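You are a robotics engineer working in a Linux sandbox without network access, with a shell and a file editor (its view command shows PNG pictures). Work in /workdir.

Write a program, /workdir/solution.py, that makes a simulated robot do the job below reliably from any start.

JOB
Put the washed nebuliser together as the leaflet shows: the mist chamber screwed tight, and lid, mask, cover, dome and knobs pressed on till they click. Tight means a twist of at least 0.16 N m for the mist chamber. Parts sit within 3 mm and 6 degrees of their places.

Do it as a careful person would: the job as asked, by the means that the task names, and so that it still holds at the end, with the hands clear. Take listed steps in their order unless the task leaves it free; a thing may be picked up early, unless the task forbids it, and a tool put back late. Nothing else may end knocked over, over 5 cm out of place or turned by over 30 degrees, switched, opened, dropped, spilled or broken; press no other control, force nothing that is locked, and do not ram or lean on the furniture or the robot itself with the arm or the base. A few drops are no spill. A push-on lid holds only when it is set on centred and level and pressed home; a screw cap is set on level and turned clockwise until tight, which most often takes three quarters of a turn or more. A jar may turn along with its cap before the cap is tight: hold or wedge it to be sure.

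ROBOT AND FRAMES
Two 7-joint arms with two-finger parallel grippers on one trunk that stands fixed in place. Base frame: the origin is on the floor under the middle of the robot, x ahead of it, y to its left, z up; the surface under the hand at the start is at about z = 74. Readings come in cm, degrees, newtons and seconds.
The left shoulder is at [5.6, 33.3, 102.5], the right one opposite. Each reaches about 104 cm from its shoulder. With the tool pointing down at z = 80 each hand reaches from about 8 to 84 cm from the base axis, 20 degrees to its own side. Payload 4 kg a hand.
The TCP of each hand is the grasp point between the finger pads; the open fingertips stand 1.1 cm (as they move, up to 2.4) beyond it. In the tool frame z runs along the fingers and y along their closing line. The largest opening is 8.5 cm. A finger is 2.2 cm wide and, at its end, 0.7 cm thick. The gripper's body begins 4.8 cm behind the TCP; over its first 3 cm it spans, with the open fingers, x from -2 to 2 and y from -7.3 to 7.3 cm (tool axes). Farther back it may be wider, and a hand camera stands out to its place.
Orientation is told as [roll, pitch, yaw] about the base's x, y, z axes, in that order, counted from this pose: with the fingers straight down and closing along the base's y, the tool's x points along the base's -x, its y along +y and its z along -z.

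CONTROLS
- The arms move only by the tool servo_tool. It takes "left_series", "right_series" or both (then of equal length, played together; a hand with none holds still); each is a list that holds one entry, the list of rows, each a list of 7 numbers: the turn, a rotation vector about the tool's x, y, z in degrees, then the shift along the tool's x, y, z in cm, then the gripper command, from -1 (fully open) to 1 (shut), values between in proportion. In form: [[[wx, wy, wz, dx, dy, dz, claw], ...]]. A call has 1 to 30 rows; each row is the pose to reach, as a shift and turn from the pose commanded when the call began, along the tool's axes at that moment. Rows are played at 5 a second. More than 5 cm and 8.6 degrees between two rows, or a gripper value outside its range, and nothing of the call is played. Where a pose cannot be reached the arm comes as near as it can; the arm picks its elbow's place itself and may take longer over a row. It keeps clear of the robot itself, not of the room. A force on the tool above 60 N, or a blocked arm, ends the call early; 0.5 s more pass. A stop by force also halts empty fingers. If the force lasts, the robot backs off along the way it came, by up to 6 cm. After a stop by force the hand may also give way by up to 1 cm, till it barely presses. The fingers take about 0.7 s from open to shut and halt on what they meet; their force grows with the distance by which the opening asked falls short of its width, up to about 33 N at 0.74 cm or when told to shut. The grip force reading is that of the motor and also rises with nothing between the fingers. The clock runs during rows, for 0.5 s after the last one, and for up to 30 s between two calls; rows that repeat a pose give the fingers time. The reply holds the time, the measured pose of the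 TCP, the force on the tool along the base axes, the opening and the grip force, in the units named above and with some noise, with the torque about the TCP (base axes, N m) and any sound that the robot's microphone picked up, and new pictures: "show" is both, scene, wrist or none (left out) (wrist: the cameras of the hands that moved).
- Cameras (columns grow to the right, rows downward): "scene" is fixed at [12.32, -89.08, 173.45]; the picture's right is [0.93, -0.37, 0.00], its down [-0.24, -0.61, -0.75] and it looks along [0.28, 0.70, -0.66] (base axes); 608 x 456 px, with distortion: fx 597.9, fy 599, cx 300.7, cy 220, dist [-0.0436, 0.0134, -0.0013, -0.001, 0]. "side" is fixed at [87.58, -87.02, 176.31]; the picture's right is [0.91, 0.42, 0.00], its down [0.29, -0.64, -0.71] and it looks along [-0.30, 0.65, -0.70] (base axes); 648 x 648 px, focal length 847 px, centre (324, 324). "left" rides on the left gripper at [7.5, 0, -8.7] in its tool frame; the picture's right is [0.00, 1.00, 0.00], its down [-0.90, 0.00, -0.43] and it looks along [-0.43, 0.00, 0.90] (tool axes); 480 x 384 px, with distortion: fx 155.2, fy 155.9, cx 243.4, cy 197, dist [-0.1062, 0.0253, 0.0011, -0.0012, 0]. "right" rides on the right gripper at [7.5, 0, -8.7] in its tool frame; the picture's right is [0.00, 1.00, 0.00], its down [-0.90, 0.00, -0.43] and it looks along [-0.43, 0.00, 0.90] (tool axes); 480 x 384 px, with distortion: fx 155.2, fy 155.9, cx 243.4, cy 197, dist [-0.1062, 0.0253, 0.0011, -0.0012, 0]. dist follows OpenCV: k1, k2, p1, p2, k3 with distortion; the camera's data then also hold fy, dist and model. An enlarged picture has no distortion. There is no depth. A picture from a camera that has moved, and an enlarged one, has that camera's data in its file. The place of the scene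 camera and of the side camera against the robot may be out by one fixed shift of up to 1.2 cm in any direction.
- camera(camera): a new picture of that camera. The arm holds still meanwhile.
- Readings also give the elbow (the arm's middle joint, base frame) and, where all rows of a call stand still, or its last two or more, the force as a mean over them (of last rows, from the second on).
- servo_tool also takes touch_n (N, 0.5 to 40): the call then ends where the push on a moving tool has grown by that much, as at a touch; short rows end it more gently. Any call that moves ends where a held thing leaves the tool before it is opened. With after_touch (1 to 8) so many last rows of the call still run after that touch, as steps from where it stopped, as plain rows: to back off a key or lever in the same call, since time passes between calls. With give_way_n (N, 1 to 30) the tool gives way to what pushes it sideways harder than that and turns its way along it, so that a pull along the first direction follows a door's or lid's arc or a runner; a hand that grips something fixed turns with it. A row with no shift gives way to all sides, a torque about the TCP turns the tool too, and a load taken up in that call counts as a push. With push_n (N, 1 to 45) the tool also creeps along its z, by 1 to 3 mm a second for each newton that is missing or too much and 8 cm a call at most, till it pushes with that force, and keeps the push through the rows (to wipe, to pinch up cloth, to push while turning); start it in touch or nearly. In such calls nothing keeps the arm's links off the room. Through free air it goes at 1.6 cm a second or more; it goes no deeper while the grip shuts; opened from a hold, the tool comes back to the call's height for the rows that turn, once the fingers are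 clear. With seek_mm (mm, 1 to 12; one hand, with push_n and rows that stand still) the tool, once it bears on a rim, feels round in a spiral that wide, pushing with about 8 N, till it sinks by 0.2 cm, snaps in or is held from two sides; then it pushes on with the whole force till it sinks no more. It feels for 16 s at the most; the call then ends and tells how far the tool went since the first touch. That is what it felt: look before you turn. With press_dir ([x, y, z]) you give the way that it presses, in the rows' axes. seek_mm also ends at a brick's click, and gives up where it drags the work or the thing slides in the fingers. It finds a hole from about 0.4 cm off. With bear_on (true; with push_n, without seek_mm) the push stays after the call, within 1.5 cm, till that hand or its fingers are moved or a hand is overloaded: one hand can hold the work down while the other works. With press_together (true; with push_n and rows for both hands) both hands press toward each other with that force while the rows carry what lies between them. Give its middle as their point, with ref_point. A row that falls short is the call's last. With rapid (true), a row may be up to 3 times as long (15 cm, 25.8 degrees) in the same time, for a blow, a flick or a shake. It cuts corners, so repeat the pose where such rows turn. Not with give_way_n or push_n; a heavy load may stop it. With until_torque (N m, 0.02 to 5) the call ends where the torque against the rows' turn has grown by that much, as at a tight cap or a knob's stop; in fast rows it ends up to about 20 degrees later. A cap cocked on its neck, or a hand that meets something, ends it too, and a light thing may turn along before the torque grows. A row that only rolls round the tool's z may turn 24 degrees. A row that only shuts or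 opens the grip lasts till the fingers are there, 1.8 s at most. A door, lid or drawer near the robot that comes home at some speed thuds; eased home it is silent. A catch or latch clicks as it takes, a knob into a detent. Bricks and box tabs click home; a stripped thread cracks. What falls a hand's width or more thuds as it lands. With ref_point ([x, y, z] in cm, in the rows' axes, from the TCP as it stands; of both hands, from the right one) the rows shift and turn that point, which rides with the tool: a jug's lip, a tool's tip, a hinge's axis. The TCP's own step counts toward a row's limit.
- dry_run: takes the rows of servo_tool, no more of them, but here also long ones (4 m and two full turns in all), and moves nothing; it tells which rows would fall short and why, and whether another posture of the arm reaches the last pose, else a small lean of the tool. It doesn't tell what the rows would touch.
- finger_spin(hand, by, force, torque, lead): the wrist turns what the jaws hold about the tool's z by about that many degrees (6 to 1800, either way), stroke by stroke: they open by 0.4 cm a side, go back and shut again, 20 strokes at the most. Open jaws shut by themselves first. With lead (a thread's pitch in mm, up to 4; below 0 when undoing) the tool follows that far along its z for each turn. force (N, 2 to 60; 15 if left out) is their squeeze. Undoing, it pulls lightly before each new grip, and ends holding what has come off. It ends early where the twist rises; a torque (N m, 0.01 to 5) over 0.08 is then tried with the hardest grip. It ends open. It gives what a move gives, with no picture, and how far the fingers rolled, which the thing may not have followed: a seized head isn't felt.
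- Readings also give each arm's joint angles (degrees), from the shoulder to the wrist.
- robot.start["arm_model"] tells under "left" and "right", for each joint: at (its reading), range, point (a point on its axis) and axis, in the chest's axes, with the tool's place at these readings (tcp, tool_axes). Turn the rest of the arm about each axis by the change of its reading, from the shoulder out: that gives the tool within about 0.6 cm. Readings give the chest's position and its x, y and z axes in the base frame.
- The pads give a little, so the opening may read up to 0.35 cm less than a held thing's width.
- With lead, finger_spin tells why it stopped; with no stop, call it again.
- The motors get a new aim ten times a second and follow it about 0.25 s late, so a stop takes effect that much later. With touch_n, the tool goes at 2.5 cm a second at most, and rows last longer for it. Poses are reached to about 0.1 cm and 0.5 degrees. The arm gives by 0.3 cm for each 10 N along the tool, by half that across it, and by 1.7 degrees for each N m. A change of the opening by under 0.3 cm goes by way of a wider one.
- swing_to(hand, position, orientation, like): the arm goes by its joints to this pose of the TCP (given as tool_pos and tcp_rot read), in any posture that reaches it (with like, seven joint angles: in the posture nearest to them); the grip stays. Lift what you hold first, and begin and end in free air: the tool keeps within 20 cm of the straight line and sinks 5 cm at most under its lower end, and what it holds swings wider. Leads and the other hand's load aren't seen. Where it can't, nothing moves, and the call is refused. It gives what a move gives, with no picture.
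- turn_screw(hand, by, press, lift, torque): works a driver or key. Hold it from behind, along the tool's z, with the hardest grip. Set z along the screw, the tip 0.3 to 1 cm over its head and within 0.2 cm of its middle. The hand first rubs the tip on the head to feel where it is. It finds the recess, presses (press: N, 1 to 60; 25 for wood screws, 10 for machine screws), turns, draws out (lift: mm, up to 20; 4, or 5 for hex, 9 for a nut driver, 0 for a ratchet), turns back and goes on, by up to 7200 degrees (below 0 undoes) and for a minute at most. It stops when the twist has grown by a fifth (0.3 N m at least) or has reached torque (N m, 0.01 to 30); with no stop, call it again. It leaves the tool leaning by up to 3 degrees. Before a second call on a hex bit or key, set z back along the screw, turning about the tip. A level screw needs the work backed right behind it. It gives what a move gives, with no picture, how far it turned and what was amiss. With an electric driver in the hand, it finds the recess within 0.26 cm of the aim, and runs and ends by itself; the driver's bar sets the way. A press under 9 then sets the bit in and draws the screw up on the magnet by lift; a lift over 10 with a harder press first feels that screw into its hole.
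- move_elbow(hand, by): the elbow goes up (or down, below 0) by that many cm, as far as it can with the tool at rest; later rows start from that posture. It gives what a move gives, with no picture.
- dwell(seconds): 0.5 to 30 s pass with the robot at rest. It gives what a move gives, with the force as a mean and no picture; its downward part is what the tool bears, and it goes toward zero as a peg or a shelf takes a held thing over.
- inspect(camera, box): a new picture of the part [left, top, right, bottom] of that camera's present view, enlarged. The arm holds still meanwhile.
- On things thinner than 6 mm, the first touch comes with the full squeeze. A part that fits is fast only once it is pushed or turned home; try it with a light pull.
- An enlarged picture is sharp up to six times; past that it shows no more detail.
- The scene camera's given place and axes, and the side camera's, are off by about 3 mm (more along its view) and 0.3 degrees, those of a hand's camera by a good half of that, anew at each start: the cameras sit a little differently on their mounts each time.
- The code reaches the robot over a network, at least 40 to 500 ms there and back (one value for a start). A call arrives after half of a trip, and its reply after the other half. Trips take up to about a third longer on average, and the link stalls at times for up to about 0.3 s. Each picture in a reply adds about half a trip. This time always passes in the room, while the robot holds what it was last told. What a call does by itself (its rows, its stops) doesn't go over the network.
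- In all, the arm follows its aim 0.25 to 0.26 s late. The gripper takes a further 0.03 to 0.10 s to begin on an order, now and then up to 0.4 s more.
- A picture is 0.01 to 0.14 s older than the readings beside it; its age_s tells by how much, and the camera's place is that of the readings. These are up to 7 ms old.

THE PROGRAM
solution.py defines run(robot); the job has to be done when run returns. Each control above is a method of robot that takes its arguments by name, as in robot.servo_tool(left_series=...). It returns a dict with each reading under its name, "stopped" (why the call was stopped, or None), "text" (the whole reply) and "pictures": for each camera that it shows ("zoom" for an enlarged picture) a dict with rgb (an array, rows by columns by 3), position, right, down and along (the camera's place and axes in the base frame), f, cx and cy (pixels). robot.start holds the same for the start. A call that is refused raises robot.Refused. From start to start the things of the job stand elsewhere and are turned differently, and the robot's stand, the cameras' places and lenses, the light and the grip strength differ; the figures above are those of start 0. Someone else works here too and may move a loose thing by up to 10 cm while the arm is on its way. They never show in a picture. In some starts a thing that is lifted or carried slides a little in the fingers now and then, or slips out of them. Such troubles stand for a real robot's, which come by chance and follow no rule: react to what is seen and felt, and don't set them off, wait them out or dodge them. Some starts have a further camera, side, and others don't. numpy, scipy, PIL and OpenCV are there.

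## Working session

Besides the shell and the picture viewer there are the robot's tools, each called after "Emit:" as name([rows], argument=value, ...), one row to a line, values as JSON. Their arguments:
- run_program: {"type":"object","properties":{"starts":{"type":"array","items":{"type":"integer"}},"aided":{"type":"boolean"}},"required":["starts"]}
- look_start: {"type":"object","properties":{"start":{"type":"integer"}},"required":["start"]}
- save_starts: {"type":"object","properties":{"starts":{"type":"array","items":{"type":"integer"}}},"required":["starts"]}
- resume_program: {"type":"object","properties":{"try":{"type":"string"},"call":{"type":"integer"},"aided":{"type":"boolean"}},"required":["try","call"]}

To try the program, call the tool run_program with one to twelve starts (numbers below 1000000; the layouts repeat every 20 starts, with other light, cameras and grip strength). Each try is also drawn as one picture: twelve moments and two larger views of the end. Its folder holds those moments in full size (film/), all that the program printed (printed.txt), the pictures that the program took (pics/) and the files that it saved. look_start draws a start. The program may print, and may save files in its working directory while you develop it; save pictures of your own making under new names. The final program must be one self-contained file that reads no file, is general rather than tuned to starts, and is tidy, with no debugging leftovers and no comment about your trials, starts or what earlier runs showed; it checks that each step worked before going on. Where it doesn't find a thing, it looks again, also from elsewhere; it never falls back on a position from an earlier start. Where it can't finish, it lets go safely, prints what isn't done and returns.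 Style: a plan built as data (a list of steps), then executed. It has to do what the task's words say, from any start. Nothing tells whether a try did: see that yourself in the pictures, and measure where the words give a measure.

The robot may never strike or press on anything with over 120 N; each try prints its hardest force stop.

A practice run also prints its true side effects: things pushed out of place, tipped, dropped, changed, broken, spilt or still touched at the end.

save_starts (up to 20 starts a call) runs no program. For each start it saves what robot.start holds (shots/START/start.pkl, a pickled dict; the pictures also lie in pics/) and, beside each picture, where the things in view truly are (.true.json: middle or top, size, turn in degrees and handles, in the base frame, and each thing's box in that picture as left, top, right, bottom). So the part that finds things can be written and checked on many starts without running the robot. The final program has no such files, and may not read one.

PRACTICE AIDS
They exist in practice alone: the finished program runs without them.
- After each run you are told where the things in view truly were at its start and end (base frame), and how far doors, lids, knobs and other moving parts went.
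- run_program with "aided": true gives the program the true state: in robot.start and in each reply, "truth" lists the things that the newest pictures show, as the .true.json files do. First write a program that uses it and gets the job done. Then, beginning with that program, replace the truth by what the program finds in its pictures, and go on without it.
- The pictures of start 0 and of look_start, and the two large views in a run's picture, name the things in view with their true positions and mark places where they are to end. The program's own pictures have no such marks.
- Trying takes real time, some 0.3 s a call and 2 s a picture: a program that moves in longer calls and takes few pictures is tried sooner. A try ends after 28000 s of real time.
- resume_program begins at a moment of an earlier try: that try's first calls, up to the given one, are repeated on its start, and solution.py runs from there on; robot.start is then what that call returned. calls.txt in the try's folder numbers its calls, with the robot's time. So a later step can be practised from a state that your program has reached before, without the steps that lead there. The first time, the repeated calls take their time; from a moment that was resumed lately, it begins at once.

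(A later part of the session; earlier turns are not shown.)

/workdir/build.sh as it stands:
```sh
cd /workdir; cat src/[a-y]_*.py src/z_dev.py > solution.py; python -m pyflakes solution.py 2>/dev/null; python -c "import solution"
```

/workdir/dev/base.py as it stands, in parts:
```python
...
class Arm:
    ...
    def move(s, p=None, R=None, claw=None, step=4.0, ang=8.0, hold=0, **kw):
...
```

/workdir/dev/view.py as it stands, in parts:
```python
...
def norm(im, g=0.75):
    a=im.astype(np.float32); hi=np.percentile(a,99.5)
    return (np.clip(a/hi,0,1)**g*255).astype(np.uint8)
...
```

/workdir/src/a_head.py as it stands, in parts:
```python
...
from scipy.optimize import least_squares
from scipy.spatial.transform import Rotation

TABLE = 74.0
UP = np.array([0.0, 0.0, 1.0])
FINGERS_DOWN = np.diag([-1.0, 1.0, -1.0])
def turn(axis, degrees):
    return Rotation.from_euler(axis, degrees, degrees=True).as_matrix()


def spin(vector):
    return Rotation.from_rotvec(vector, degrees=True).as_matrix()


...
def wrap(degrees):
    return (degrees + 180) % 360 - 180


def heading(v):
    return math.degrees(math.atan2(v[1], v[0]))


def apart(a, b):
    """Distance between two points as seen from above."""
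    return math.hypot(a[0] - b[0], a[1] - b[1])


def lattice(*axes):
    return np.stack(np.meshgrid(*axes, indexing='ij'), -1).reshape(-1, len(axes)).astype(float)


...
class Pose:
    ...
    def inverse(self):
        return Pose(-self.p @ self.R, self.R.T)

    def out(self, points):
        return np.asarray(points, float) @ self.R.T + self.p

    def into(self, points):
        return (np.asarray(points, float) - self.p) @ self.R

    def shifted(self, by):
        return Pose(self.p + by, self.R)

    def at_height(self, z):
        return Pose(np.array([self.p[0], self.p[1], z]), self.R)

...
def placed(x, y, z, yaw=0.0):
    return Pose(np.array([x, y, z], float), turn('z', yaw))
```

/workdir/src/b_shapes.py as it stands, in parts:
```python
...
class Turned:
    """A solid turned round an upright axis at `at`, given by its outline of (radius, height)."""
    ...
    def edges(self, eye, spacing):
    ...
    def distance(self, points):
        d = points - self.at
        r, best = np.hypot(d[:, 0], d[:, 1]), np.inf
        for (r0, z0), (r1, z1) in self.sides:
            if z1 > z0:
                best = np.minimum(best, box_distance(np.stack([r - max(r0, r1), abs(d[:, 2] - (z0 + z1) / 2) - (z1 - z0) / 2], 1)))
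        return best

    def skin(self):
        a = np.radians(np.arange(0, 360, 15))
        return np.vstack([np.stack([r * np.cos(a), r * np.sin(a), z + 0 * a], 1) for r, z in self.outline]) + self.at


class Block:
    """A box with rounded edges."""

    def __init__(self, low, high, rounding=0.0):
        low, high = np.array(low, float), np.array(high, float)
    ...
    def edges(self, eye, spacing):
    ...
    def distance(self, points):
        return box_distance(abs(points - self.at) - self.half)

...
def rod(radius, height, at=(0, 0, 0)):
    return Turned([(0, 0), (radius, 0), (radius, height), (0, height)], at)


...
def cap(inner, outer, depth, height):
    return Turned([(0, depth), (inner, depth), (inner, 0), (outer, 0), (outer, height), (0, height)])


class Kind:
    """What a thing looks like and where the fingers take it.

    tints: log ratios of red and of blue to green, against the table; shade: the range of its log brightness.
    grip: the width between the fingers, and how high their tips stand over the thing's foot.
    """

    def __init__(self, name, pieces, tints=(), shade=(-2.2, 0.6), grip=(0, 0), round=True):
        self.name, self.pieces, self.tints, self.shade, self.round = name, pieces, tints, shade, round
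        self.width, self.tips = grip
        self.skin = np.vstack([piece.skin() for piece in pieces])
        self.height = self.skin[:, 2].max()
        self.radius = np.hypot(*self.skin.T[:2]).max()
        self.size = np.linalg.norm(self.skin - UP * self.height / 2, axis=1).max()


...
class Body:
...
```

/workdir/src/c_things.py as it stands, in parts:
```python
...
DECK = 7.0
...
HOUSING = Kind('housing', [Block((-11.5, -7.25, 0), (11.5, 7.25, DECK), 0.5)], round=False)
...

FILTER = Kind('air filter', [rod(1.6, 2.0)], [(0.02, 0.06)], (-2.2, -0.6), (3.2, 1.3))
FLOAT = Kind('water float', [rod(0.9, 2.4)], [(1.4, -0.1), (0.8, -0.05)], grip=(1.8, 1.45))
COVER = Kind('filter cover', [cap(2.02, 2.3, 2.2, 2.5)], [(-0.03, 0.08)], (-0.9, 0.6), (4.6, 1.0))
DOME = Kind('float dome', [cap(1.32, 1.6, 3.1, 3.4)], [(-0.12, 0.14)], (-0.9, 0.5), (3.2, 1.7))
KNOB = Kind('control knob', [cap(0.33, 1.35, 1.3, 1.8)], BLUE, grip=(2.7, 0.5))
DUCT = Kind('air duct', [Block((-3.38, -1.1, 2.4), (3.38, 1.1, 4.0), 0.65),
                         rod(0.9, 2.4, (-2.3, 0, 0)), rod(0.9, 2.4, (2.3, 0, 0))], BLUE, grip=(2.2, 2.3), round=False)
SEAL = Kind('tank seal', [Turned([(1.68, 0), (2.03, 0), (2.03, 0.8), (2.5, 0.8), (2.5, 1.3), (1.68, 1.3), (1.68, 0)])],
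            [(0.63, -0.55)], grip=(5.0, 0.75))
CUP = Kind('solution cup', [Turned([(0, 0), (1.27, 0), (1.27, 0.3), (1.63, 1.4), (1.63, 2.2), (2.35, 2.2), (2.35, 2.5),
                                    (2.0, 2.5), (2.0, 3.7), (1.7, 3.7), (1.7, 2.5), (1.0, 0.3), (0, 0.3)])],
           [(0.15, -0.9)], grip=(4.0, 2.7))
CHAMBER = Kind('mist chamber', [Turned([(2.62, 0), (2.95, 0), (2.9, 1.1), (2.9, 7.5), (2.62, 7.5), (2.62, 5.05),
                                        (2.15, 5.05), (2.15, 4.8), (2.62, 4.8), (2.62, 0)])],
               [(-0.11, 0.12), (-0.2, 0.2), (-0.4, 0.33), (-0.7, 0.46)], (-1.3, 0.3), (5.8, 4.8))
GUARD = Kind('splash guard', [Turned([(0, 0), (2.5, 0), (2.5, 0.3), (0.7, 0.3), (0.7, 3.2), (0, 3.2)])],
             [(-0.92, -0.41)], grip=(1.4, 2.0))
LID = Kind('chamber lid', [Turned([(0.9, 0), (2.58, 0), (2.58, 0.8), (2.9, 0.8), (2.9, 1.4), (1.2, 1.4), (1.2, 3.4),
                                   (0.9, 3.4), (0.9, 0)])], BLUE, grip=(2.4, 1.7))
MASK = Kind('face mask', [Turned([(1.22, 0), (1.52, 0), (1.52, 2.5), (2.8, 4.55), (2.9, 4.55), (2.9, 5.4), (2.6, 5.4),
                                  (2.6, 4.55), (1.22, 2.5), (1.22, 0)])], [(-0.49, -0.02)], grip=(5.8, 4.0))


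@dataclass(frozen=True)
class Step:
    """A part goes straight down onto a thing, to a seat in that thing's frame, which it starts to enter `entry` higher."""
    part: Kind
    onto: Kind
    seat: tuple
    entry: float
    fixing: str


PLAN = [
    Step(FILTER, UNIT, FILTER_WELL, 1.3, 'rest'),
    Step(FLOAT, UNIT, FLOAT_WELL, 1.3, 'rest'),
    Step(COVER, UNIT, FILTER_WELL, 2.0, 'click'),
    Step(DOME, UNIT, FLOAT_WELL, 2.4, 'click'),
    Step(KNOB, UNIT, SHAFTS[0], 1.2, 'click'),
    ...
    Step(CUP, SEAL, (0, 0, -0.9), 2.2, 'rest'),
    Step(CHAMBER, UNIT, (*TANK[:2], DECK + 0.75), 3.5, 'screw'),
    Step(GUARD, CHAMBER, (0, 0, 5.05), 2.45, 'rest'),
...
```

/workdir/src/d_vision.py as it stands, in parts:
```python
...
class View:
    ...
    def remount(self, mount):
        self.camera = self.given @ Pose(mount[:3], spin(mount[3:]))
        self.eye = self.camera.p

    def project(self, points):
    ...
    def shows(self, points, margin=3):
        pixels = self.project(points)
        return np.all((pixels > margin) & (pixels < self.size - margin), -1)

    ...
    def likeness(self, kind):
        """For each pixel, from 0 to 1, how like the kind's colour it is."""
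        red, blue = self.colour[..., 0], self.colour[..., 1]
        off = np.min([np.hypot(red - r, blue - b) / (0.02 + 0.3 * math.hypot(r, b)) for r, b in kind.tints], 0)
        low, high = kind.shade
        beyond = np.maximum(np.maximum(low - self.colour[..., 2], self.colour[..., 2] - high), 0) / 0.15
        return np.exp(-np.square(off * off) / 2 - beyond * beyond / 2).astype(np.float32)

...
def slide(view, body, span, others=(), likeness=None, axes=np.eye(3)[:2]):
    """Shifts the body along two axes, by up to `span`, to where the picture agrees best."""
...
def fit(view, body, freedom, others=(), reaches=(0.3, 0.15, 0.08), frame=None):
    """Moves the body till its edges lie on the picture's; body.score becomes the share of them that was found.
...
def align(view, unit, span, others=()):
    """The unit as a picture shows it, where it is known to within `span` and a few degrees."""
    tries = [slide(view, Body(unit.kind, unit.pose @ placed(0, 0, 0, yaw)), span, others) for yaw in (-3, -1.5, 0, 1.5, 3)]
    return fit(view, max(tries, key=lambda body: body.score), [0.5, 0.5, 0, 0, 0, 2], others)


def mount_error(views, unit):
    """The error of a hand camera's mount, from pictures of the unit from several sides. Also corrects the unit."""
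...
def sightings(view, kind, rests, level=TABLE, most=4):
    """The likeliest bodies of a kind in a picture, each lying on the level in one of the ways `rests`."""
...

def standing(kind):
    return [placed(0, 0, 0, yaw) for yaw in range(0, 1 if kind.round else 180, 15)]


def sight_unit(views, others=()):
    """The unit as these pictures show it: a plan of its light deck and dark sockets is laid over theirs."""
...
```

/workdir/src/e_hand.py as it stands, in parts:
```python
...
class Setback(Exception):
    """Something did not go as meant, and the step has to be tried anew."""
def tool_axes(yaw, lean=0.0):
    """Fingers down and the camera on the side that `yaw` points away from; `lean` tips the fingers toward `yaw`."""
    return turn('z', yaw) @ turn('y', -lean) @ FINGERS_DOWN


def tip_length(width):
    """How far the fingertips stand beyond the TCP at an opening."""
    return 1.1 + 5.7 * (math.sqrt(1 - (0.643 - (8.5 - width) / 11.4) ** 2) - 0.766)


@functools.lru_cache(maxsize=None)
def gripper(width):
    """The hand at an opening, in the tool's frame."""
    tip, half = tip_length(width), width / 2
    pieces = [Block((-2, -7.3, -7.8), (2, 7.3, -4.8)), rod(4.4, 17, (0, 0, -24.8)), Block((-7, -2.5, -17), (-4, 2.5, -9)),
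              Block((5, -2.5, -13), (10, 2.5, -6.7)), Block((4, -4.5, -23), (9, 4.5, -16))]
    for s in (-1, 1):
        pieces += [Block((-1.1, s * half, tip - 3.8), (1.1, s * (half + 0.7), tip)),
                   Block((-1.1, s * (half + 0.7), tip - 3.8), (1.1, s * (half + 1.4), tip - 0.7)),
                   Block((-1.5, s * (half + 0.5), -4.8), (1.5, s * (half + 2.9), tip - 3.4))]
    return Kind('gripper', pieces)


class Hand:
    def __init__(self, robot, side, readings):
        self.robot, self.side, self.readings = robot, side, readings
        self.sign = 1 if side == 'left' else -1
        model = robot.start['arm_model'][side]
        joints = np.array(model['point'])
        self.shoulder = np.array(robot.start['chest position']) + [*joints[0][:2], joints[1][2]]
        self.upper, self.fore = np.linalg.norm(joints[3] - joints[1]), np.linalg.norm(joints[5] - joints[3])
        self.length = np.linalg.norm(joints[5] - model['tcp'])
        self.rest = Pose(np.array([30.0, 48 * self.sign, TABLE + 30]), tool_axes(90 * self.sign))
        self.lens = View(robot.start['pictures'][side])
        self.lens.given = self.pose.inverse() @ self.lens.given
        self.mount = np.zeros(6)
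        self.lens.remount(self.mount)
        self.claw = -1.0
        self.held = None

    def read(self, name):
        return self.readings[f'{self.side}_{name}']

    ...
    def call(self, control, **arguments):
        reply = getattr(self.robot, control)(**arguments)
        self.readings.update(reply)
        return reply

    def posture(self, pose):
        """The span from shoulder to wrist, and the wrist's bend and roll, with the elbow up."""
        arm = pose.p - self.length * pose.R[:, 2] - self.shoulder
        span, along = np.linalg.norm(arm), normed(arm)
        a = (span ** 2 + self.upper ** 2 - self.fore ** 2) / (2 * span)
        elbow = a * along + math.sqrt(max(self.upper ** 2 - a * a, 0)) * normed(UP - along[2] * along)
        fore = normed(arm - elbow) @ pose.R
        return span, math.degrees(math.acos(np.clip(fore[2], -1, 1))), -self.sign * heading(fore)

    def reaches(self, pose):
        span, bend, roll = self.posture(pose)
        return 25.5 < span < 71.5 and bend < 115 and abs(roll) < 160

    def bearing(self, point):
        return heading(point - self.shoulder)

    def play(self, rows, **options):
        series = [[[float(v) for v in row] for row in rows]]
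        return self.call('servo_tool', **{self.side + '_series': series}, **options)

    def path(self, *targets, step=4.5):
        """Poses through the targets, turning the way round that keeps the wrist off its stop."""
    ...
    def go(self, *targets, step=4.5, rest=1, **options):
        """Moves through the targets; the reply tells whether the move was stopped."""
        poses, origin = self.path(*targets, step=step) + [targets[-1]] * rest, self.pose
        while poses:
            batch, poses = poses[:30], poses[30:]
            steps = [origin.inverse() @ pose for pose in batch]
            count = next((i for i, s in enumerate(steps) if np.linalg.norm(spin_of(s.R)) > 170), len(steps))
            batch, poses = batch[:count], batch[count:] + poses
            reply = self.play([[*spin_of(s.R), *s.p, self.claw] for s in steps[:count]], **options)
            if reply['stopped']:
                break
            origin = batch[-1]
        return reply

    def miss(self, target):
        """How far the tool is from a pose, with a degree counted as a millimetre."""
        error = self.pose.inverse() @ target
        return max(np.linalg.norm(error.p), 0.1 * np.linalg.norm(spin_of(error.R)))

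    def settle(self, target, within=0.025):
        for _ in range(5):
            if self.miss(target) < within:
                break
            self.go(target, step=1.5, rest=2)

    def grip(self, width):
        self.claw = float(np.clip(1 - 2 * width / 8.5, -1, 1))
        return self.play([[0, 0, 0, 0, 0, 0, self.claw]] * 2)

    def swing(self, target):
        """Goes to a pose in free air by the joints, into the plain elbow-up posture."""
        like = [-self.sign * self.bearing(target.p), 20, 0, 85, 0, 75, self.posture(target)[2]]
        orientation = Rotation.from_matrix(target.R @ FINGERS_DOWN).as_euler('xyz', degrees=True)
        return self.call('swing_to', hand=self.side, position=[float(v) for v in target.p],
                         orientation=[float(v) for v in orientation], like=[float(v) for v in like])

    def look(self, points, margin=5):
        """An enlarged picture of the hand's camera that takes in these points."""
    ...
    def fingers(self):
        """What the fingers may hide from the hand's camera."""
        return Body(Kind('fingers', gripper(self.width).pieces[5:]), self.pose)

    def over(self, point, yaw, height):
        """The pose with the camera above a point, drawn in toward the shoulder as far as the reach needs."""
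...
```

```bash
cd /workdir; python - <<'E'
s=open('src/b_shapes.py').read()
i=s.index('class Kind:'); j=s.index('        self.skin = np.vstack')
s=s[:i]+'''class Kind:
    """What a thing looks like and where the fingers take it.

    tints: log ratios of red and of blue to green, against the table; shade: the range of its log brightness.
    grip: the width between the fingers, and how high their tips stand over its foot, to put it in its place.
    waist: the width and the height at which it can be taken however it lies; lies: its tilts when knocked over.
    """

    def __init__(self, name, pieces, tints=(), shade=(-2.2, 0.6), grip=(0, 0), waist=(0, 0), lies=(), round=True):
        self.name, self.pieces, self.tints, self.shade = name, pieces, tints, shade
        self.width, self.tips = grip
        self.waist, self.lies, self.round = waist, lies, round
'''+s[j:]
s=s.replace('''    def skin(self):
        return self.pose.out(self.kind.skin)
''','''    def skin(self):
        return self.pose.out(self.kind.skin)

    def foot(self):
        return self.skin()[:, 2].min()

    def surroundings(self, margin):
        return self.middle + (self.kind.size + margin) * np.vstack([np.eye(3), -np.eye(3)])
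''')
open('src/b_shapes.py','w').write(s)

s=open('src/c_things.py').read()
i=s.index('FILTER = '); j=s.index('\n@dataclass')
s=s[:i]+'''FILTER = Kind('air filter', [rod(1.6, 2.0)],
              [(0.02, 0.06)], (-2.2, -0.6), grip=(3.2, 1.35), waist=(3.2, 1.0), lies=[90])
FLOAT = Kind('water float', [rod(0.9, 2.4)],
             [(1.4, -0.1), (0.8, -0.05)], grip=(1.8, 1.45), waist=(1.8, 1.2), lies=[90])
COVER = Kind('filter cover', [cap(2.02, 2.3, 2.2, 2.5)],
             [(-0.03, 0.08)], (-0.9, 0.6), grip=(4.6, 0.6), waist=(4.6, 1.3), lies=[90, 180])
DOME = Kind('float dome', [cap(1.32, 1.6, 3.1, 3.4)],
            [(-0.12, 0.14)], (-0.9, 0.5), grip=(3.2, 1.2), waist=(3.2, 1.8), lies=[90, 180])
KNOB = Kind('control knob', [cap(0.33, 1.35, 1.3, 1.8)],
            BLUE, grip=(2.7, 0.4), waist=(2.7, 0.9), lies=[90, 180])
DUCT = Kind('air duct', [Block((-3.38, -1.1, 2.4), (3.38, 1.1, 4.0), 0.65),
                         rod(0.9, 2.4, (-2.3, 0, 0)), rod(0.9, 2.4, (2.3, 0, 0))],
            BLUE, grip=(2.2, 2.1), waist=(2.2, 3.2), lies=[90, 180], round=False)
SEAL = Kind('tank seal', [Turned([(1.68, 0), (2.03, 0), (2.03, 0.8), (2.5, 0.8), (2.5, 1.3), (1.68, 1.3), (1.68, 0)])],
            [(0.63, -0.55)], grip=(5.0, 0.75), waist=(5.0, 1.05), lies=[90, 180])
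CUP = Kind('solution cup', [Turned([(0, 0), (1.27, 0), (1.27, 0.3), (1.63, 1.4), (1.63, 2.2), (2.35, 2.2), (2.35, 2.5),
                                    (2.0, 2.5), (2.0, 3.7), (1.7, 3.7), (1.7, 2.5), (1.0, 0.3), (0, 0.3)])],
           [(0.15, -0.9)], grip=(4.0, 2.65), waist=(4.7, 2.35), lies=[64, 106, 180])
CHAMBER = Kind('mist chamber', [Turned([(2.62, 0), (2.95, 0), (2.9, 1.1), (2.9, 7.5), (2.62, 7.5), (2.62, 5.05),
                                        (2.15, 5.05), (2.15, 4.8), (2.62, 4.8), (2.62, 0)])],
               [(-0.11, 0.12), (-0.2, 0.2), (-0.4, 0.33), (-0.7, 0.46)], (-1.3, 0.3),
               grip=(5.8, 4.5), waist=(5.8, 4.2), lies=[90, 180])
GUARD = Kind('splash guard', [Turned([(0, 0), (2.5, 0), (2.5, 0.3), (0.7, 0.3), (0.7, 3.2), (0, 3.2)])],
             [(-0.92, -0.41)], grip=(1.4, 1.9), waist=(5.0, 0.15), lies=[122])
LID = Kind('chamber lid', [Turned([(0.9, 0.8), (2.3, 0.8), (2.3, 0), (2.58, 0), (2.58, 0.8), (2.9, 0.8), (2.9, 1.4),
                                   (1.2, 1.4), (1.2, 3.4), (0.9, 3.4), (0.9, 0.8)])],
           BLUE, grip=(2.4, 1.65), waist=(5.8, 1.1), lies=[130, 180])
MASK = Kind('face mask', [Turned([(1.22, 0), (1.52, 0), (1.52, 2.5), (2.8, 4.55), (2.9, 4.55), (2.9, 5.4), (2.6, 5.4),
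                                  (2.6, 4.55), (1.22, 2.5), (1.22, 0)])],
            [(-0.49, -0.02)], grip=(5.8, 3.8), waist=(5.8, 5.0), lies=[73, 180])

'''+s[j:]
s=s.replace("DECK + 0.75), 3.5","DECK + 0.85), 3.4")
open('src/c_things.py','w').write(s)

s=open('src/d_vision.py').read()
s=s.replace('''def standing(kind):
    return [placed(0, 0, 0, yaw) for yaw in range(0, 1 if kind.round else 180, 15)]
''','''def resting(kind, tilts=(0,)):
    """The poses in which a part lies on a level at these tilts."""
    poses = []
    for tilt in tilts:
        lift = -(kind.skin @ turn('x', tilt)[2]).min()
        yaws = range(0, 360 if tilt % 180 else 1 if kind.round else 180, 15)
        poses += [Pose(lift * UP, turn('z', yaw) @ turn('x', tilt)) for yaw in yaws]
    return poses
''')
open('src/d_vision.py','w').write(s)

s=open('src/e_hand.py').read()
s=s.replace("rod(4.4, 17, (0, 0, -24.8))","*(rod(4.5, 4, (0, 0, -11.8 - 4 * i)) for i in range(7))")
s=s.replace('''    for s in (-1, 1):
        pieces += [Block((-1.1, s * half, tip - 3.8), (1.1, s * (half + 0.7), tip)),
                   Block((-1.1, s * (half + 0.7), tip - 3.8), (1.1, s * (half + 1.4), tip - 0.7)),
                   Block((-1.5, s * (half + 0.5), -4.8), (1.5, s * (half + 2.9), tip - 3.4))]
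    return Kind('gripper', pieces)
''','''    return Kind('gripper', pieces + fingers(width).pieces)
''').replace('''    """The hand at an opening, in the tool's frame."""
    tip, half = tip_length(width), width / 2
''','''    """The whole hand at an opening, in the tool's frame."""
''').replace('''@functools.lru_cache(maxsize=None)
def gripper''','''@functools.lru_cache(maxsize=None)
def fingers(width):
    tip, half = tip_length(width), width / 2
    return Kind('fingers', [block for s in (-1, 1) for block in (
        Block((-1.1, s * half, tip - 3.8), (1.1, s * (half + 0.7), tip)),
        Block((-1.1, s * (half + 0.7), tip - 3.8), (1.1, s * (half + 1.4), tip - 0.7)),
        Block((-1.5, s * (half + 0.5), -4.8), (1.5, s * (half + 2.9), tip - 3.4)))])


@functools.lru_cache(maxsize=None)
def gripper''').replace("Body(Kind('fingers', gripper(self.width).pieces[5:]), self.pose)","Body(fingers(self.width), self.pose)")
s=s.replace('''        self.held = None

''','''        self.held, self.held_width = None, 0.0
        self.heard = ''

''')
s=s.replace('''        reply = getattr(self.robot, control)(**arguments)
        self.readings.update(reply)
        return reply
''','''        try:
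            reply = getattr(self.robot, control)(**arguments)
        except self.robot.Refused as refusal:
            raise Setback(f'a call was refused ({refusal})')
        self.readings.update(reply)
        self.heard += str(reply.get('heard', ''))
        return reply

    def holding(self):
        return self.held is not None and self.width > self.held_width - 0.8

    def load(self):
        """The held part where it now is."""
        return Body(self.held.kind, self.pose @ self.held.pose)
''')
s=s.replace('''        """Moves through the targets; the reply tells whether the move was stopped."""''','''        """Moves through the targets, and tells whether something stopped the move."""''')
s=s.replace('''            if reply['stopped']:
                break
            origin = batch[-1]
        return reply
''','''            if self.held and not self.holding():
                raise Setback('it left the fingers')
            if reply['stopped']:
                return True
            origin = batch[-1]
        return False
''')
s=s.replace('''    def settle(self, target, within=0.025):
        for _ in range(5):
            if self.miss(target) < within:
                break
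            self.go(target, step=1.5, rest=2)
''','''    def settle(self, target, within):
        for share in (1.0, 0.7, 0.7, 0.5):
            if self.miss(target) < within:
                break
            self.go(target.shifted((1 - share) * (self.pose.p - target.p)), step=1.5, rest=2)
''')
s=s.replace('''    def grip(self, width):
        self.claw = float(np.clip(1 - 2 * width / 8.5, -1, 1))
        return self.play([[0, 0, 0, 0, 0, 0, self.claw]] * 2)
''','''    def aim_fingers(self, width):
        self.claw = float(np.clip(1 - 2 * width / 8.5, -1, 1))

    def grip(self, width):
        self.aim_fingers(width)
        self.play([[0, 0, 0, 0, 0, 0, self.claw]] * 2)
''')
s=s.replace("return 25.5 < span < 71.5 and bend < 115","return 25.5 < span < 71.5 and bend < 110")
open('src/e_hand.py','w').write(s)
E
cat > src/f_job.py <<'E'

# ---------------------------------------------------------------- the job

STATIONS = [(36, -48), (60, -48), (60, -24), (36, -24), (36, 0), (60, 0), (36, 44), (60, 44), (60, 22), (36, 22)]
MORE_STATIONS = [(72, 12), (72, -12), (72, 34), (72, -36), (24, 30), (24, -30), (24, 8), (48, 10), (48, -12),
                 (48, 33), (48, -36), (48, -62), (48, 58)]
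LIKELY, SURE = 0.2, 0.3
ATTEMPTS = 10
TIGHT_TORQUE = 0.26


@dataclass(frozen=True)
class Grasp:
    hand: Hand
    pose: Pose
    width: float
    merit: float

    @property
    def opening(self):
        return min(self.width + 2.0, 8.5)


class Job:
    def __init__(self, robot):
        readings = dict(robot.start)
        self.hands = [Hand(robot, side, readings) for side in ('right', 'left')]
        self.active = self.hands[0]
        self.unit = None
        self.loose, self.mounted = [], {}
        self.last_seen, self.fallen = {}, set()
        self.area = None

    # ---- keeping clear

    def bodies(self, *but):
        unit = [self.unit, Body(HOUSING, self.unit.pose)] if self.unit else []
        return [body for body in unit + self.loose + list(self.mounted.values()) if body not in but]

    def clearance(self, points, *but):
        """The least distance from these points to the things that are known."""
        least = 5.0
        for body in self.bodies(*but):
            near = points[np.linalg.norm(points - body.middle, axis=1) < body.kind.size + least]
            if len(near):
                least = min(least, body.distance(near).min())
        return least

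    def room(self, pose, width, *but):
        """How freely the hand stands at a pose: clear of the table and of known things, and not far out among others."""
        points = pose.out(gripper(width).skin)
        above = points[:, 2] - TABLE
        outside = (points[:, :2] @ self.area[:, :2].T + self.area[:, 2]).max(1) - 0.4 * above
        bulk = above[gripper(width).skin[:, 2] < -4].min() - 0.5
        return min(self.clearance(points, *but), bulk, 2.0) - 0.08 * np.clip(outside.max(), 0, 25)

    def travel(self, hand, target):
        """Sends the other hand to rest, then goes up as far as needed, over to the target, and down to it."""
        if self.active is not hand:
            self.travel(self.active, self.active.rest)
            self.active = hand
        skin = np.vstack([gripper(hand.width).skin] + ([hand.held.skin()] if hand.held else []))
        start, way = hand.pose, []
        if apart(start.p, target.p) > 1.5 or hand.miss(Pose(start.p, target.R)) > 1.0:
            for z in np.arange(TABLE + 14, TABLE + 36, 2.0):
                way = [start.at_height(max(z, start.p[2])), target.at_height(max(z, target.p[2]))]
                poses = hand.path(*way)[len(hand.path(way[0])) - 1:]
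                if self.clearance(np.vstack([pose.out(skin) for pose in poses])) > 2.0:
                    break
        if way and hand.go(*way) or hand.miss(target) > 0.6 and hand.go(target, step=2.0, touch_n=6):
            raise Setback('the hand met something on its way')
        if hand.miss(target) > 1.5:
            raise Setback('the hand fell short')

    # ---- finding things

    def view_from_above(self, point, hand=None):
        hand = hand or min(self.hands, key=lambda hand: apart(hand.shoulder, point) - (hand is self.active))
        poses = [hand.over(point, yaw * hand.sign, TABLE + 27) for yaw in (90, 135, -90)]
        self.travel(hand, next((pose for pose in poses if hand.reaches(pose)), poses[0]))
        return hand.look(hand.pose.out(hand.lens.eye + [[-14, -25, 35], [20, 0, 35], [-14, 25, 35]]))

    def survey(self):
        for hand in self.hands:
            hand.grip(8.5)
            hand.swing(hand.rest)
        views = [(self.view_from_above(point), self.active) for point in STATIONS]
        self.unit = sight_unit([view for view, _ in views])
        for hand in reversed(self.hands):
            self.calibrate(hand)
        for view, hand in views:
            view.remount(hand.mount)
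        found = [body for view, _ in views for kind in {step.part for step in PLAN}
                 for body in sightings(view, kind, resting(kind))]
        for body in sorted(found, key=lambda body: -body.score):
            if body.score > LIKELY and self.is_new(body):
                self.loose.append(body)
        corners = [body.skin()[:, :2] for body in self.bodies()]
        self.ground = ConvexHull(np.vstack(corners)).equations
        self.area = ConvexHull(np.vstack(corners + [hand.shoulder[:2] for hand in self.hands])).equations

    def is_new(self, body):
        """Whether a sighting can be a part that is still missing."""
        known = self.loose + list(self.mounted.values())
        missing = sum(step.part is body.kind for step in PLAN) - sum(other.kind is body.kind for other in known)
        rivals = [other for other in known if other in self.loose or other.kind.tints == body.kind.tints]
        return missing > 0 and all(other.distance(body.middle[None])[0] > 0.5 for other in rivals)

    def calibrate(self, hand):
        """Measures how the hand's camera sits on its mount, from the unit as seen from several sides."""
        views = []
        for yaw, height in ((50, 19), (110, 22), (170, 16), (230, 19), (80, 16)):
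            middle = self.unit.pose.p
            self.travel(hand, hand.over(middle, hand.bearing(middle) + hand.sign * yaw, TABLE + height))
            views.append(hand.look(self.unit.skin()))
            mount = mount_error(views, self.unit) if len(views) >= 3 else None
            if mount is not None:
                hand.mount = mount
                return
        raise Setback('the unit cannot be made out')

    def find_unit(self, hand):
        """Finds the unit anew, with all that sits on it."""
        for offset in ((0, 0, 0), (0, 10, 0), (0, -10, 0), (-10, 0, 0)):
            view = self.view_from_above(self.unit.pose.p + offset, hand)
            unit = sight_unit([view])
            carried = [Body(body.kind, unit.pose @ self.unit.pose.inverse() @ body.pose) for body in self.mounted.values()]
            unit = align(view, unit, 1.0, carried)
            note('unit', view, [unit], unit.score, unit.pose.p - self.unit.pose.p, others=carried)
            if unit.score > 0.5:
                return self.move_unit(unit.pose)
        raise Setback('the unit is not to be seen')

    def move_unit(self, pose):
        for body in self.mounted.values():
            body.pose = pose @ self.unit.pose.inverse() @ body.pose
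        self.unit.pose = pose

    def search(self, step):
        """Looks for a part: where it was last seen, then from station to station."""
        kind, seat = step.part, self.seat_of(step)
        near = self.last_seen.get(kind, self.unit.pose.p)
        for point in [near] + sorted(STATIONS + MORE_STATIONS, key=lambda point: apart(point, near)):
            view = self.view_from_above(point)
            tilts = [0, *kind.lies] if kind in self.fallen else [0]
            found = sightings(view, kind, resting(kind, tilts))
            found = [body for body in found if Body(HOUSING, self.unit.pose).distance(body.middle[None])[0] > 0]
            if kind in self.fallen and view.shows(self.unit.skin()).any():
                on_deck = sightings(view, kind, resting(kind, tilts), TABLE + DECK)
                found += [body for body in on_deck if np.all(abs(self.unit.pose.into(body.middle)[:2]) < HOUSING.pieces[0].half[:2])]
            found = sorted((body for body in found if self.is_new(body)), key=lambda body: -body.score)
            note('search', view, found[:2], kind.name, [(round(b.score, 2), round(b.pose.tilt()), b.middle) for b in found[:3]])
            if found and found[0].score > SURE:
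                self.loose.append(found[0])
                return
        raise Setback('it is nowhere to be seen')

    def forget(self, body):
        self.loose.remove(body)
        self.last_seen[body.kind] = body.middle

    # ---- taking and moving parts

    def upright_grasps(self, hand, kind, pose, rise, opening, *but):
        """Ways to hold a standing part from straight above and go up by `rise`, best first."""
        first, grasps = heading(pose.R[:, 0]), []
        for yaw in range(0, 360, 15) if kind.round else (first, first + 180):
            tool = Pose(pose.p + UP * (kind.tips + tip_length(kind.width)), tool_axes(yaw))
            if hand.reaches(tool) and hand.reaches(tool.shifted(rise * UP)):
                merit = self.room(tool, min(kind.width + opening, 8.5), *but) - abs(hand.posture(tool)[2]) / 500
                grasps.append(Grasp(hand, tool, kind.width, merit))
        return sorted(grasps, key=lambda grasp: -grasp.merit)

    def leaning_grasps(self, hand, body):
        """Ways to take a part however it lies, with the tool leaning."""
        kind, axes, grasps = body.kind, body.pose.R, []
        standing = body.pose.tilt() < 10
        width, height = (kind.width, kind.tips + 0.6) if standing else kind.waist
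        if abs(axes[2, 2]) > 0.97:
            yaws = range(0, 360, 15) if kind.round else heading(axes[:, 0]) + np.array([0, 180])
        else:
            yaws = heading(axes[:, 2]) + np.array([0, 180])
            width = width if kind.round else 2 * kind.pieces[0].half[0]
        floor = body.foot() + (max(kind.tips - 0.5, 0.2) if standing else 0.2)
        for yaw, lean in lattice(yaws, range(-40, 61, 10)):
            R = tool_axes(yaw, lean)
            pose = Pose(body.pose.out(height * UP) + R[:, 2] * (0.9 - tip_length(width)), R)
            pose = pose.shifted(UP * max(floor - pose.out(fingers(width).skin)[:, 2].min(), 0))
            if hand.reaches(pose) and hand.reaches(pose.shifted(11 * UP)):
                grasps.append(Grasp(hand, pose, width, self.room(pose, min(width + 2.0, 8.5), body)))
        return grasps

    def take(self, grasp, body):
        hand, kind = grasp.hand, body.kind
        standoff = body.skin()[:, 2].max() + 2.5 - grasp.pose.out(fingers(grasp.width).skin)[:, 2].min()
        hand.aim_fingers(grasp.opening)
        self.travel(hand, grasp.pose.shifted(standoff * UP))
        view = hand.look(body.surroundings(1.5))
        seen = sightings(view, kind, [Pose((body.pose.p[2] - body.foot()) * UP, body.pose.R)], body.foot(), most=2)
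        note('pick', view, seen[:1], kind.name, hand.side, [(round(b.score, 2), b.pose.p - body.pose.p) for b in seen[:1]], round(grasp.merit, 1))
        if not seen or seen[0].score < LIKELY or apart(seen[0].middle, body.middle) > 1.5:
            self.forget(body)
            raise Setback('it is not where it was seen')
        target = seen[0].pose @ body.pose.inverse() @ grasp.pose
        body.pose = seen[0].pose
        hand.go(target.shifted((standoff - 1.5) * UP), step=1.5)
        if hand.go(target, step=0.8, touch_n=4) and hand.pose.p[2] > target.p[2] + 0.3:
            self.forget(body)
            raise Setback('a finger came down on something')
        hand.settle(target, 0.1)
        hand.grip(0)
        self.forget(body)
        if abs(hand.width - grasp.width) > 0.45:
            hand.grip(grasp.opening)
            raise Setback('the fingers did not shut on it')
        hold = hand.pose.inverse() @ body.pose
        if kind.round and body.pose.tilt() < 10:
            hold = Pose(hold.p, hand.pose.R.T @ turn('z', heading(hand.pose.R[:, 1]) - 90))
        hand.held, hand.held_width = Body(kind, hold), hand.width

    def free_spots(self, kind):
        """Places on the table among the known things where a part has room, the roomiest first."""
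        spots = lattice(np.arange(20, 80, 2.5), np.arange(-50, 50, 2.5), [TABLE + 1])
        spots = spots[(spots[:, :2] @ self.ground[:, :2].T + self.ground[:, 2]).max(1) < -kind.radius]
        gaps = np.min([body.distance(spots) for body in self.bodies()], 0) - kind.radius
        order = np.argsort(-np.minimum(gaps, 7) + 0.03 * np.linalg.norm(spots - self.unit.pose.p, axis=1))
        return [spots[i] - UP for i in order if gaps[i] > 1.5]

    def setting_down(self, hand, held, width, step):
        """A pose that sets the held part down, as upright as it can be, where a hand can take it on to its place."""
        placers = [other for other in self.hands if self.placings(other, step)] if step else self.hands
        up = held.pose.R[:, 2]
        lean = np.clip(math.degrees(math.atan2(up[0], -up[2])), -40, 60)
        best = None
        for spot in self.free_spots(held.kind):
            above = Pose(spot + 4 * UP, FINGERS_DOWN)
            if not any(27 < other.posture(above)[0] < 68 for other in placers):
                continue
            for yaw in range(0, 360, 20):
                part = Body(held.kind, Pose(np.zeros(3), tool_axes(yaw, lean)) @ held.pose)
                pose = Pose(spot - [*part.middle[:2], part.foot()], tool_axes(yaw, lean))
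                if hand.reaches(pose) and hand.reaches(pose.shifted(11 * UP)):
                    merit = self.room(pose, min(width + 2.0, 8.5)) - abs(hand.posture(pose)[2]) / 500
                    if best is None or merit > best.merit:
                        best = Grasp(hand, pose, width, merit)
            if best and best.merit > 1.2:
                break
        return best

    def set_down(self, hand, step):
        way = self.setting_down(hand, hand.held, hand.width, step)
        if way is None:
            raise Setback('there is no room to set it down')
        self.travel(hand, way.pose.shifted(2.5 * UP))
        hand.go(way.pose.shifted(-1.5 * UP), step=0.3, rest=0, touch_n=2.5)
        part, hand.held = hand.load(), None
        hand.grip(way.opening)
        hand.go(hand.pose.shifted(UP * (part.kind.size + 4)), step=1.5)
        if part.pose.tilt() < 10:
            self.loose.append(Body(part.kind, placed(*part.pose.p[:2], TABLE, heading(part.pose.R[:, 0]))))
        else:
            self.last_seen[part.kind] = part.middle
            self.fallen.add(part.kind)

    def bring_nearer(self, body, step):
        """Moves a part that lies tipped or out of easy reach to where it stands handy."""
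        ways = []
        for grasp in (grasp for hand in self.hands for grasp in self.leaning_grasps(hand, body)):
            up = grasp.pose.R.T @ body.pose.R[:, 2]
            lean = math.degrees(math.atan2(up[0], -up[2]))
            short = abs(lean - np.clip(lean, -40, 60))
            if grasp.merit > -0.5:
                ways.append((2 * min(grasp.merit, 1.0) - short / 15 - abs(lean - 10) / 60, grasp))
        for _, grasp in sorted(ways, key=lambda way: -way[0])[:8]:
            onward = self.setting_down(grasp.hand, Body(body.kind, grasp.pose.inverse() @ body.pose), grasp.width, step)
            if onward and onward.merit > -0.3:
                self.take(grasp, body)
                return self.set_down(grasp.hand, step)
        self.forget(body)
        raise Setback('no hand can get at it')

    def fetch(self, step):
        """Gets the step's part into a hand that can put it in its place."""
        for _ in range(5):
            if not any(body.kind is step.part for body in self.loose):
                self.search(step)
            bodies, ways = [body for body in self.loose if body.kind is step.part], []
            for hand in self.hands:
                placings = self.placings(hand, step)
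                for body in bodies if placings else ():
                    grasps = self.upright_grasps(hand, body.kind, body.pose, 11, 2.0, body) if body.pose.tilt() < 10 else []
                    if grasps and grasps[0].merit > -0.2:
                        merit = min(grasps[0].merit, placings[0].merit, 0.8) - apart(hand.shoulder, body.middle) / 50
                        ways.append((merit, grasps[0], body))
            if ways:
                _, grasp, body = max(ways, key=lambda way: way[0])
                self.take(grasp, body)
                return grasp.hand
            self.bring_nearer(bodies[0], step)
        raise Setback('it does not come to stand within reach')

    # ---- putting parts in their places

    def base_of(self, step):
        return next(body for body in self.bodies() if body.kind is step.onto and body not in self.loose)

    def seat_of(self, step):
        return self.base_of(step).pose @ placed(*step.seat)

    def placings(self, hand, step):
        seat = self.seat_of(step)
        under = [body for body in self.mounted.values() if apart(body.pose.p, seat.p) < 1]
        grasps = self.upright_grasps(hand, step.part, seat, step.entry + 3, 0.8, self.unit, *under)
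        return [grasp for grasp in grasps if grasp.merit > -0.5]

    def measure_hold(self, hand):
        """Sees how the part sits between the fingers, where it may have slid."""
        part, tool, hidden = hand.load(), hand.pose, [hand.fingers()]
        view = hand.look(part.surroundings(0.8))
        pads = Pose(tool.out([0, 0, tip_length(hand.width) - 0.7]), tool.R)
        firm = fit(view, hand.load(), [0.15, 0.05, 0.05, 0.3, 0.7, 0.5], hidden, frame=pads)
        tries = [slide(view, Body(part.kind, pads @ Pose(np.zeros(3), turn('y', pitch)) @ pads.inverse() @ part.pose),
                       1.4, hidden, view.likeness(part.kind), tool.R.T[::2]) for pitch in range(-32, 33, 8)]
        slid = [fit(view, body, [0.4, 0.05, 0.4, 0.5, 5, 0.5], hidden, (0.3, 0.2, 0.12, 0.08), pads)
                for body in sorted(tries, key=lambda body: -body.score)[:3]]
        slid = max(slid, key=lambda body: body.score)
        best = slid if slid.score > firm.score + 0.1 else firm
        note('hold', view, [best], part.kind.name, *[(round(b.score, 2), (b.pose.p - part.pose.p) @ tool.R, round(b.pose.tilt(), 1)) for b in (firm, slid)], 'SLID' * (best is slid), others=hidden)
        hand.held = Body(part.kind, tool.inverse() @ best.pose, best.score)

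    def measure_base(self, hand, step):
        """Sees exactly where the thing is that the held part goes onto."""
        base = self.base_of(step)
        hidden = [hand.fingers(), hand.load()] + [body for body in self.mounted.values() if body is not base]
        view = hand.look(np.vstack([base.skin(), Body(step.part, self.seat_of(step)).surroundings(1.5)]))
        freedom = [0.3, 0.3, 0, 0, 0, 0.5 * (base is self.unit)]
        tries = [Body(base.kind, base.pose), slide(view, Body(base.kind, base.pose), 0.8, hidden)]
        seen = max((fit(view, body, freedom, hidden) for body in tries), key=lambda body: body.score)
        note('base', view, [seen], round(seen.score, 2), seen.pose.p - base.pose.p, others=hidden)
        if seen.score < 0.45:
            self.find_unit(hand)
            raise Setback('the unit was not where it had been')
        if base is self.unit:
            self.move_unit(seen.pose)
        base.pose = seen.pose

    def seated_pose(self, hand, step):
        """The tool's pose, near the present one, with the held part on its seat."""
        part, seat = hand.load().pose, self.seat_of(step)
        level = spin(np.degrees(np.cross(part.R[:, 2], UP))) if part.tilt() > 1.5 else np.eye(3)
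        twist = 0 if step.part.round else wrap(2 * (heading(seat.R[:, 0]) - heading(part.R[:, 0]))) / 2
        return Pose(seat.p, turn('z', twist) @ level @ part.R) @ hand.held.pose.inverse()

    def set_on(self, hand, step):
        """Carries the held part over its place and lets it down into it."""
        self.travel(hand, self.placings(hand, step)[0].pose.shifted(UP * (step.entry + 2.8)))
        self.measure_hold(hand)
        self.measure_base(hand, step)
        goal = self.seated_pose(hand, step)
        hand.go(goal.shifted(UP * (step.entry + 1.2)), step=1.0)
        above = goal.shifted(UP * (step.entry + 0.5))
        hand.go(above, step=0.5)
        hand.settle(above, 0.06)
        depth = 0.75 if step.fixing == 'screw' else 0.25
        for force in (3, 7):
            hand.go(goal.shifted(-0.5 * UP), step=0.2, rest=0, touch_n=force)
            note('touch', None, [], force, hand.pose.p - goal.p)
            if hand.pose.p[2] < goal.p[2] + depth:
                return goal
        down = [float(v) for v in -hand.pose.R[2]]
        hand.play([[0, 0, 0, 0, 0, 0, hand.claw]] * 2, push_n=9, seek_mm=4, press_dir=down)
        hand.go(hand.pose.at_height(goal.p[2] - 0.5), step=0.2, rest=0, touch_n=5)
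        note('seek', None, [], hand.pose.p - goal.p)
        if hand.pose.p[2] > goal.p[2] + depth + 0.15:
            raise Setback('it did not go in')
        return goal

    def press(self, hand, goal):
        for force in (12, 20, 30):
            if 'snap' not in hand.heard:
                hand.go(hand.pose.at_height(goal.p[2] - 1.5), step=0.1, rest=0, touch_n=force)
                note('press', None, [], force, hand.pose.p - goal.p, hand.heard)
        if 'snap' not in hand.heard:
            raise Setback('it did not click')

    def screw(self, hand, goal):
        hand.held = None
        for _ in range(3):
            reply = hand.call('finger_spin', hand=hand.side, by=720, force=20, torque=TIGHT_TORQUE, lead=3)
            note('spin', None, [], reply['fingers rolled'], reply['stopped'], hand.pose.p - goal.p)
            if 'torque' in str(reply['stopped']):
                return
        raise Setback('it did not get tight')

    def confirm(self, hand, step):
        """Lets go, and sees that the part sits in its place."""
        kind, seat = step.part, self.seat_of(step)
        hand.held = None
        hand.grip(max(hand.width, kind.width + 0.8))
        hand.go(hand.pose.shifted(UP * (kind.height - kind.tips + 4)), step=1.5)
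        hidden = [hand.fingers()] + self.bodies()
        view = hand.look(Body(kind, seat).surroundings(1.0))
        seen = fit(view, Body(kind, seat), [0.1, 0.1, 0.15, 1, 1, 0], hidden)
        note('check', view, [seen], round(seen.score, 2), seen.pose.p - seat.p, round(seen.pose.tilt(), 1), others=hidden)
        self.mounted[step] = Body(kind, seat)

    def complete(self, step):
        for _ in range(ATTEMPTS):
            try:
                hand = self.active if self.active.held else self.fetch(step)
                hand.heard = ''
                goal = self.set_on(hand, step)
                if step.fixing == 'click':
                    self.press(hand, goal)
                elif step.fixing == 'screw':
                    self.screw(hand, goal)
                self.confirm(hand, step)
                return True
            except Setback as setback:
                print(f'{step.part.name}: {setback}')
                self.recover()
        return False

    def recover(self):
        hand = self.active
        if hand.held and not hand.holding():
            self.last_seen[hand.held.kind] = hand.load().middle
            self.fallen.add(hand.held.kind)
            hand.held = None
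        hand.go(hand.pose.shifted(5 * UP), step=1.5)


def run(robot):
    job = Job(robot)
    job.survey()
    for step in PLAN:
        if not job.complete(step):
            print('NOT DONE', step.part.name)
            break
    job.travel(job.active, job.active.rest)
E
sed -i 's/^from scipy.spatial.transform/from scipy.spatial import ConvexHull\nfrom scipy.spatial.transform/' src/a_head.py
cat > src/z_dev.py <<'E'


# DEV ONLY
import pickle, time, re, traceback
from PIL import Image
np.set_printoptions(precision=2, suppress=True, legacy='1.25')
_N = [0]; _LOG = []; _T = {}
def _w(*words):
    with open('log.txt', 'a') as f: f.write(' '.join(str(w) for w in words) + '\n')
_print = print
def print(*words):
    _w('!!', *words); _print(f'[{_N[0]}]', *words)
def note(tag, view, bodies, *words, others=()):
    if view is None: return _w('#   ', tag, *words)
    im = view.picture['rgb'].astype(np.float32); im = (np.clip(im / np.percentile(im, 99.5), 0, 1) ** .75 * 255).astype(np.uint8)
    for b, col in zip(bodies, [(255, 0, 0), (255, 255, 0), (0, 255, 0)] * 9):
        P, _ = b.edges(view.eye, 0.1, [o for o in others if o is not b])
        for u in view.project(P[view.shows(P)]): im[int(u[1]), int(u[0])] = col
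    _N[0] += 1
    Image.fromarray(im).save(f'n{_N[0]:03d}_{tag}.jpg', quality=90)
    ser = lambda b: (b.kind.name, b.pose.p, b.pose.R, b.kind.pieces[3].at[1] * 2 - .7 if b.kind.name == 'fingers' else b.score)
    _LOG.append((tag, view.picture, view.camera.p, view.camera.R, [ser(b) for b in bodies], [ser(b) for b in others], _T.get('truth')))
    _w(f'#[{_N[0]}]', tag, *words)
_call = Hand.call
def _logged(self, control, **a):
    r = _call(self, control, **a)
    odd = [l.replace("the force on the tool changed by as much as was asked; the commanded pose now lies on the row's line, as far along as the tool got", 'TOUCH') for l in r['text'].split('\n') if not re.match(r'(left_|right_|time_s|chest|left joints|right joints)', l)]
    opts = {k: v for k, v in a.items() if 'series' not in k}
    n = len(a.get(self.side + '_series', [[]])[0])
    _w(f"{r['time_s']} {self.side[0]} {control[:5]} n={n} {opts or ''} -> {self.read('tool_pos')} {self.read('tcp_rot')} F{self.read('wrist_force')} w{self.read('grip_width')} j7={self.read('joint angles')[6]}", *odd)
    return r
Hand.call = _logged
_run = run
def run(robot):
    _insp = robot.inspect
    def insp(**a):
        r = _insp(**a); _T['truth'] = r.get('truth'); return r
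    try: robot.inspect = insp
    except Exception: pass
    try: _run(robot)
    except Exception: _w('!!', traceback.format_exc()); raise
    finally: pickle.dump(_LOG, open('notes.pkl', 'wb'))
E
sh build.sh
```

```text
(no output)
```

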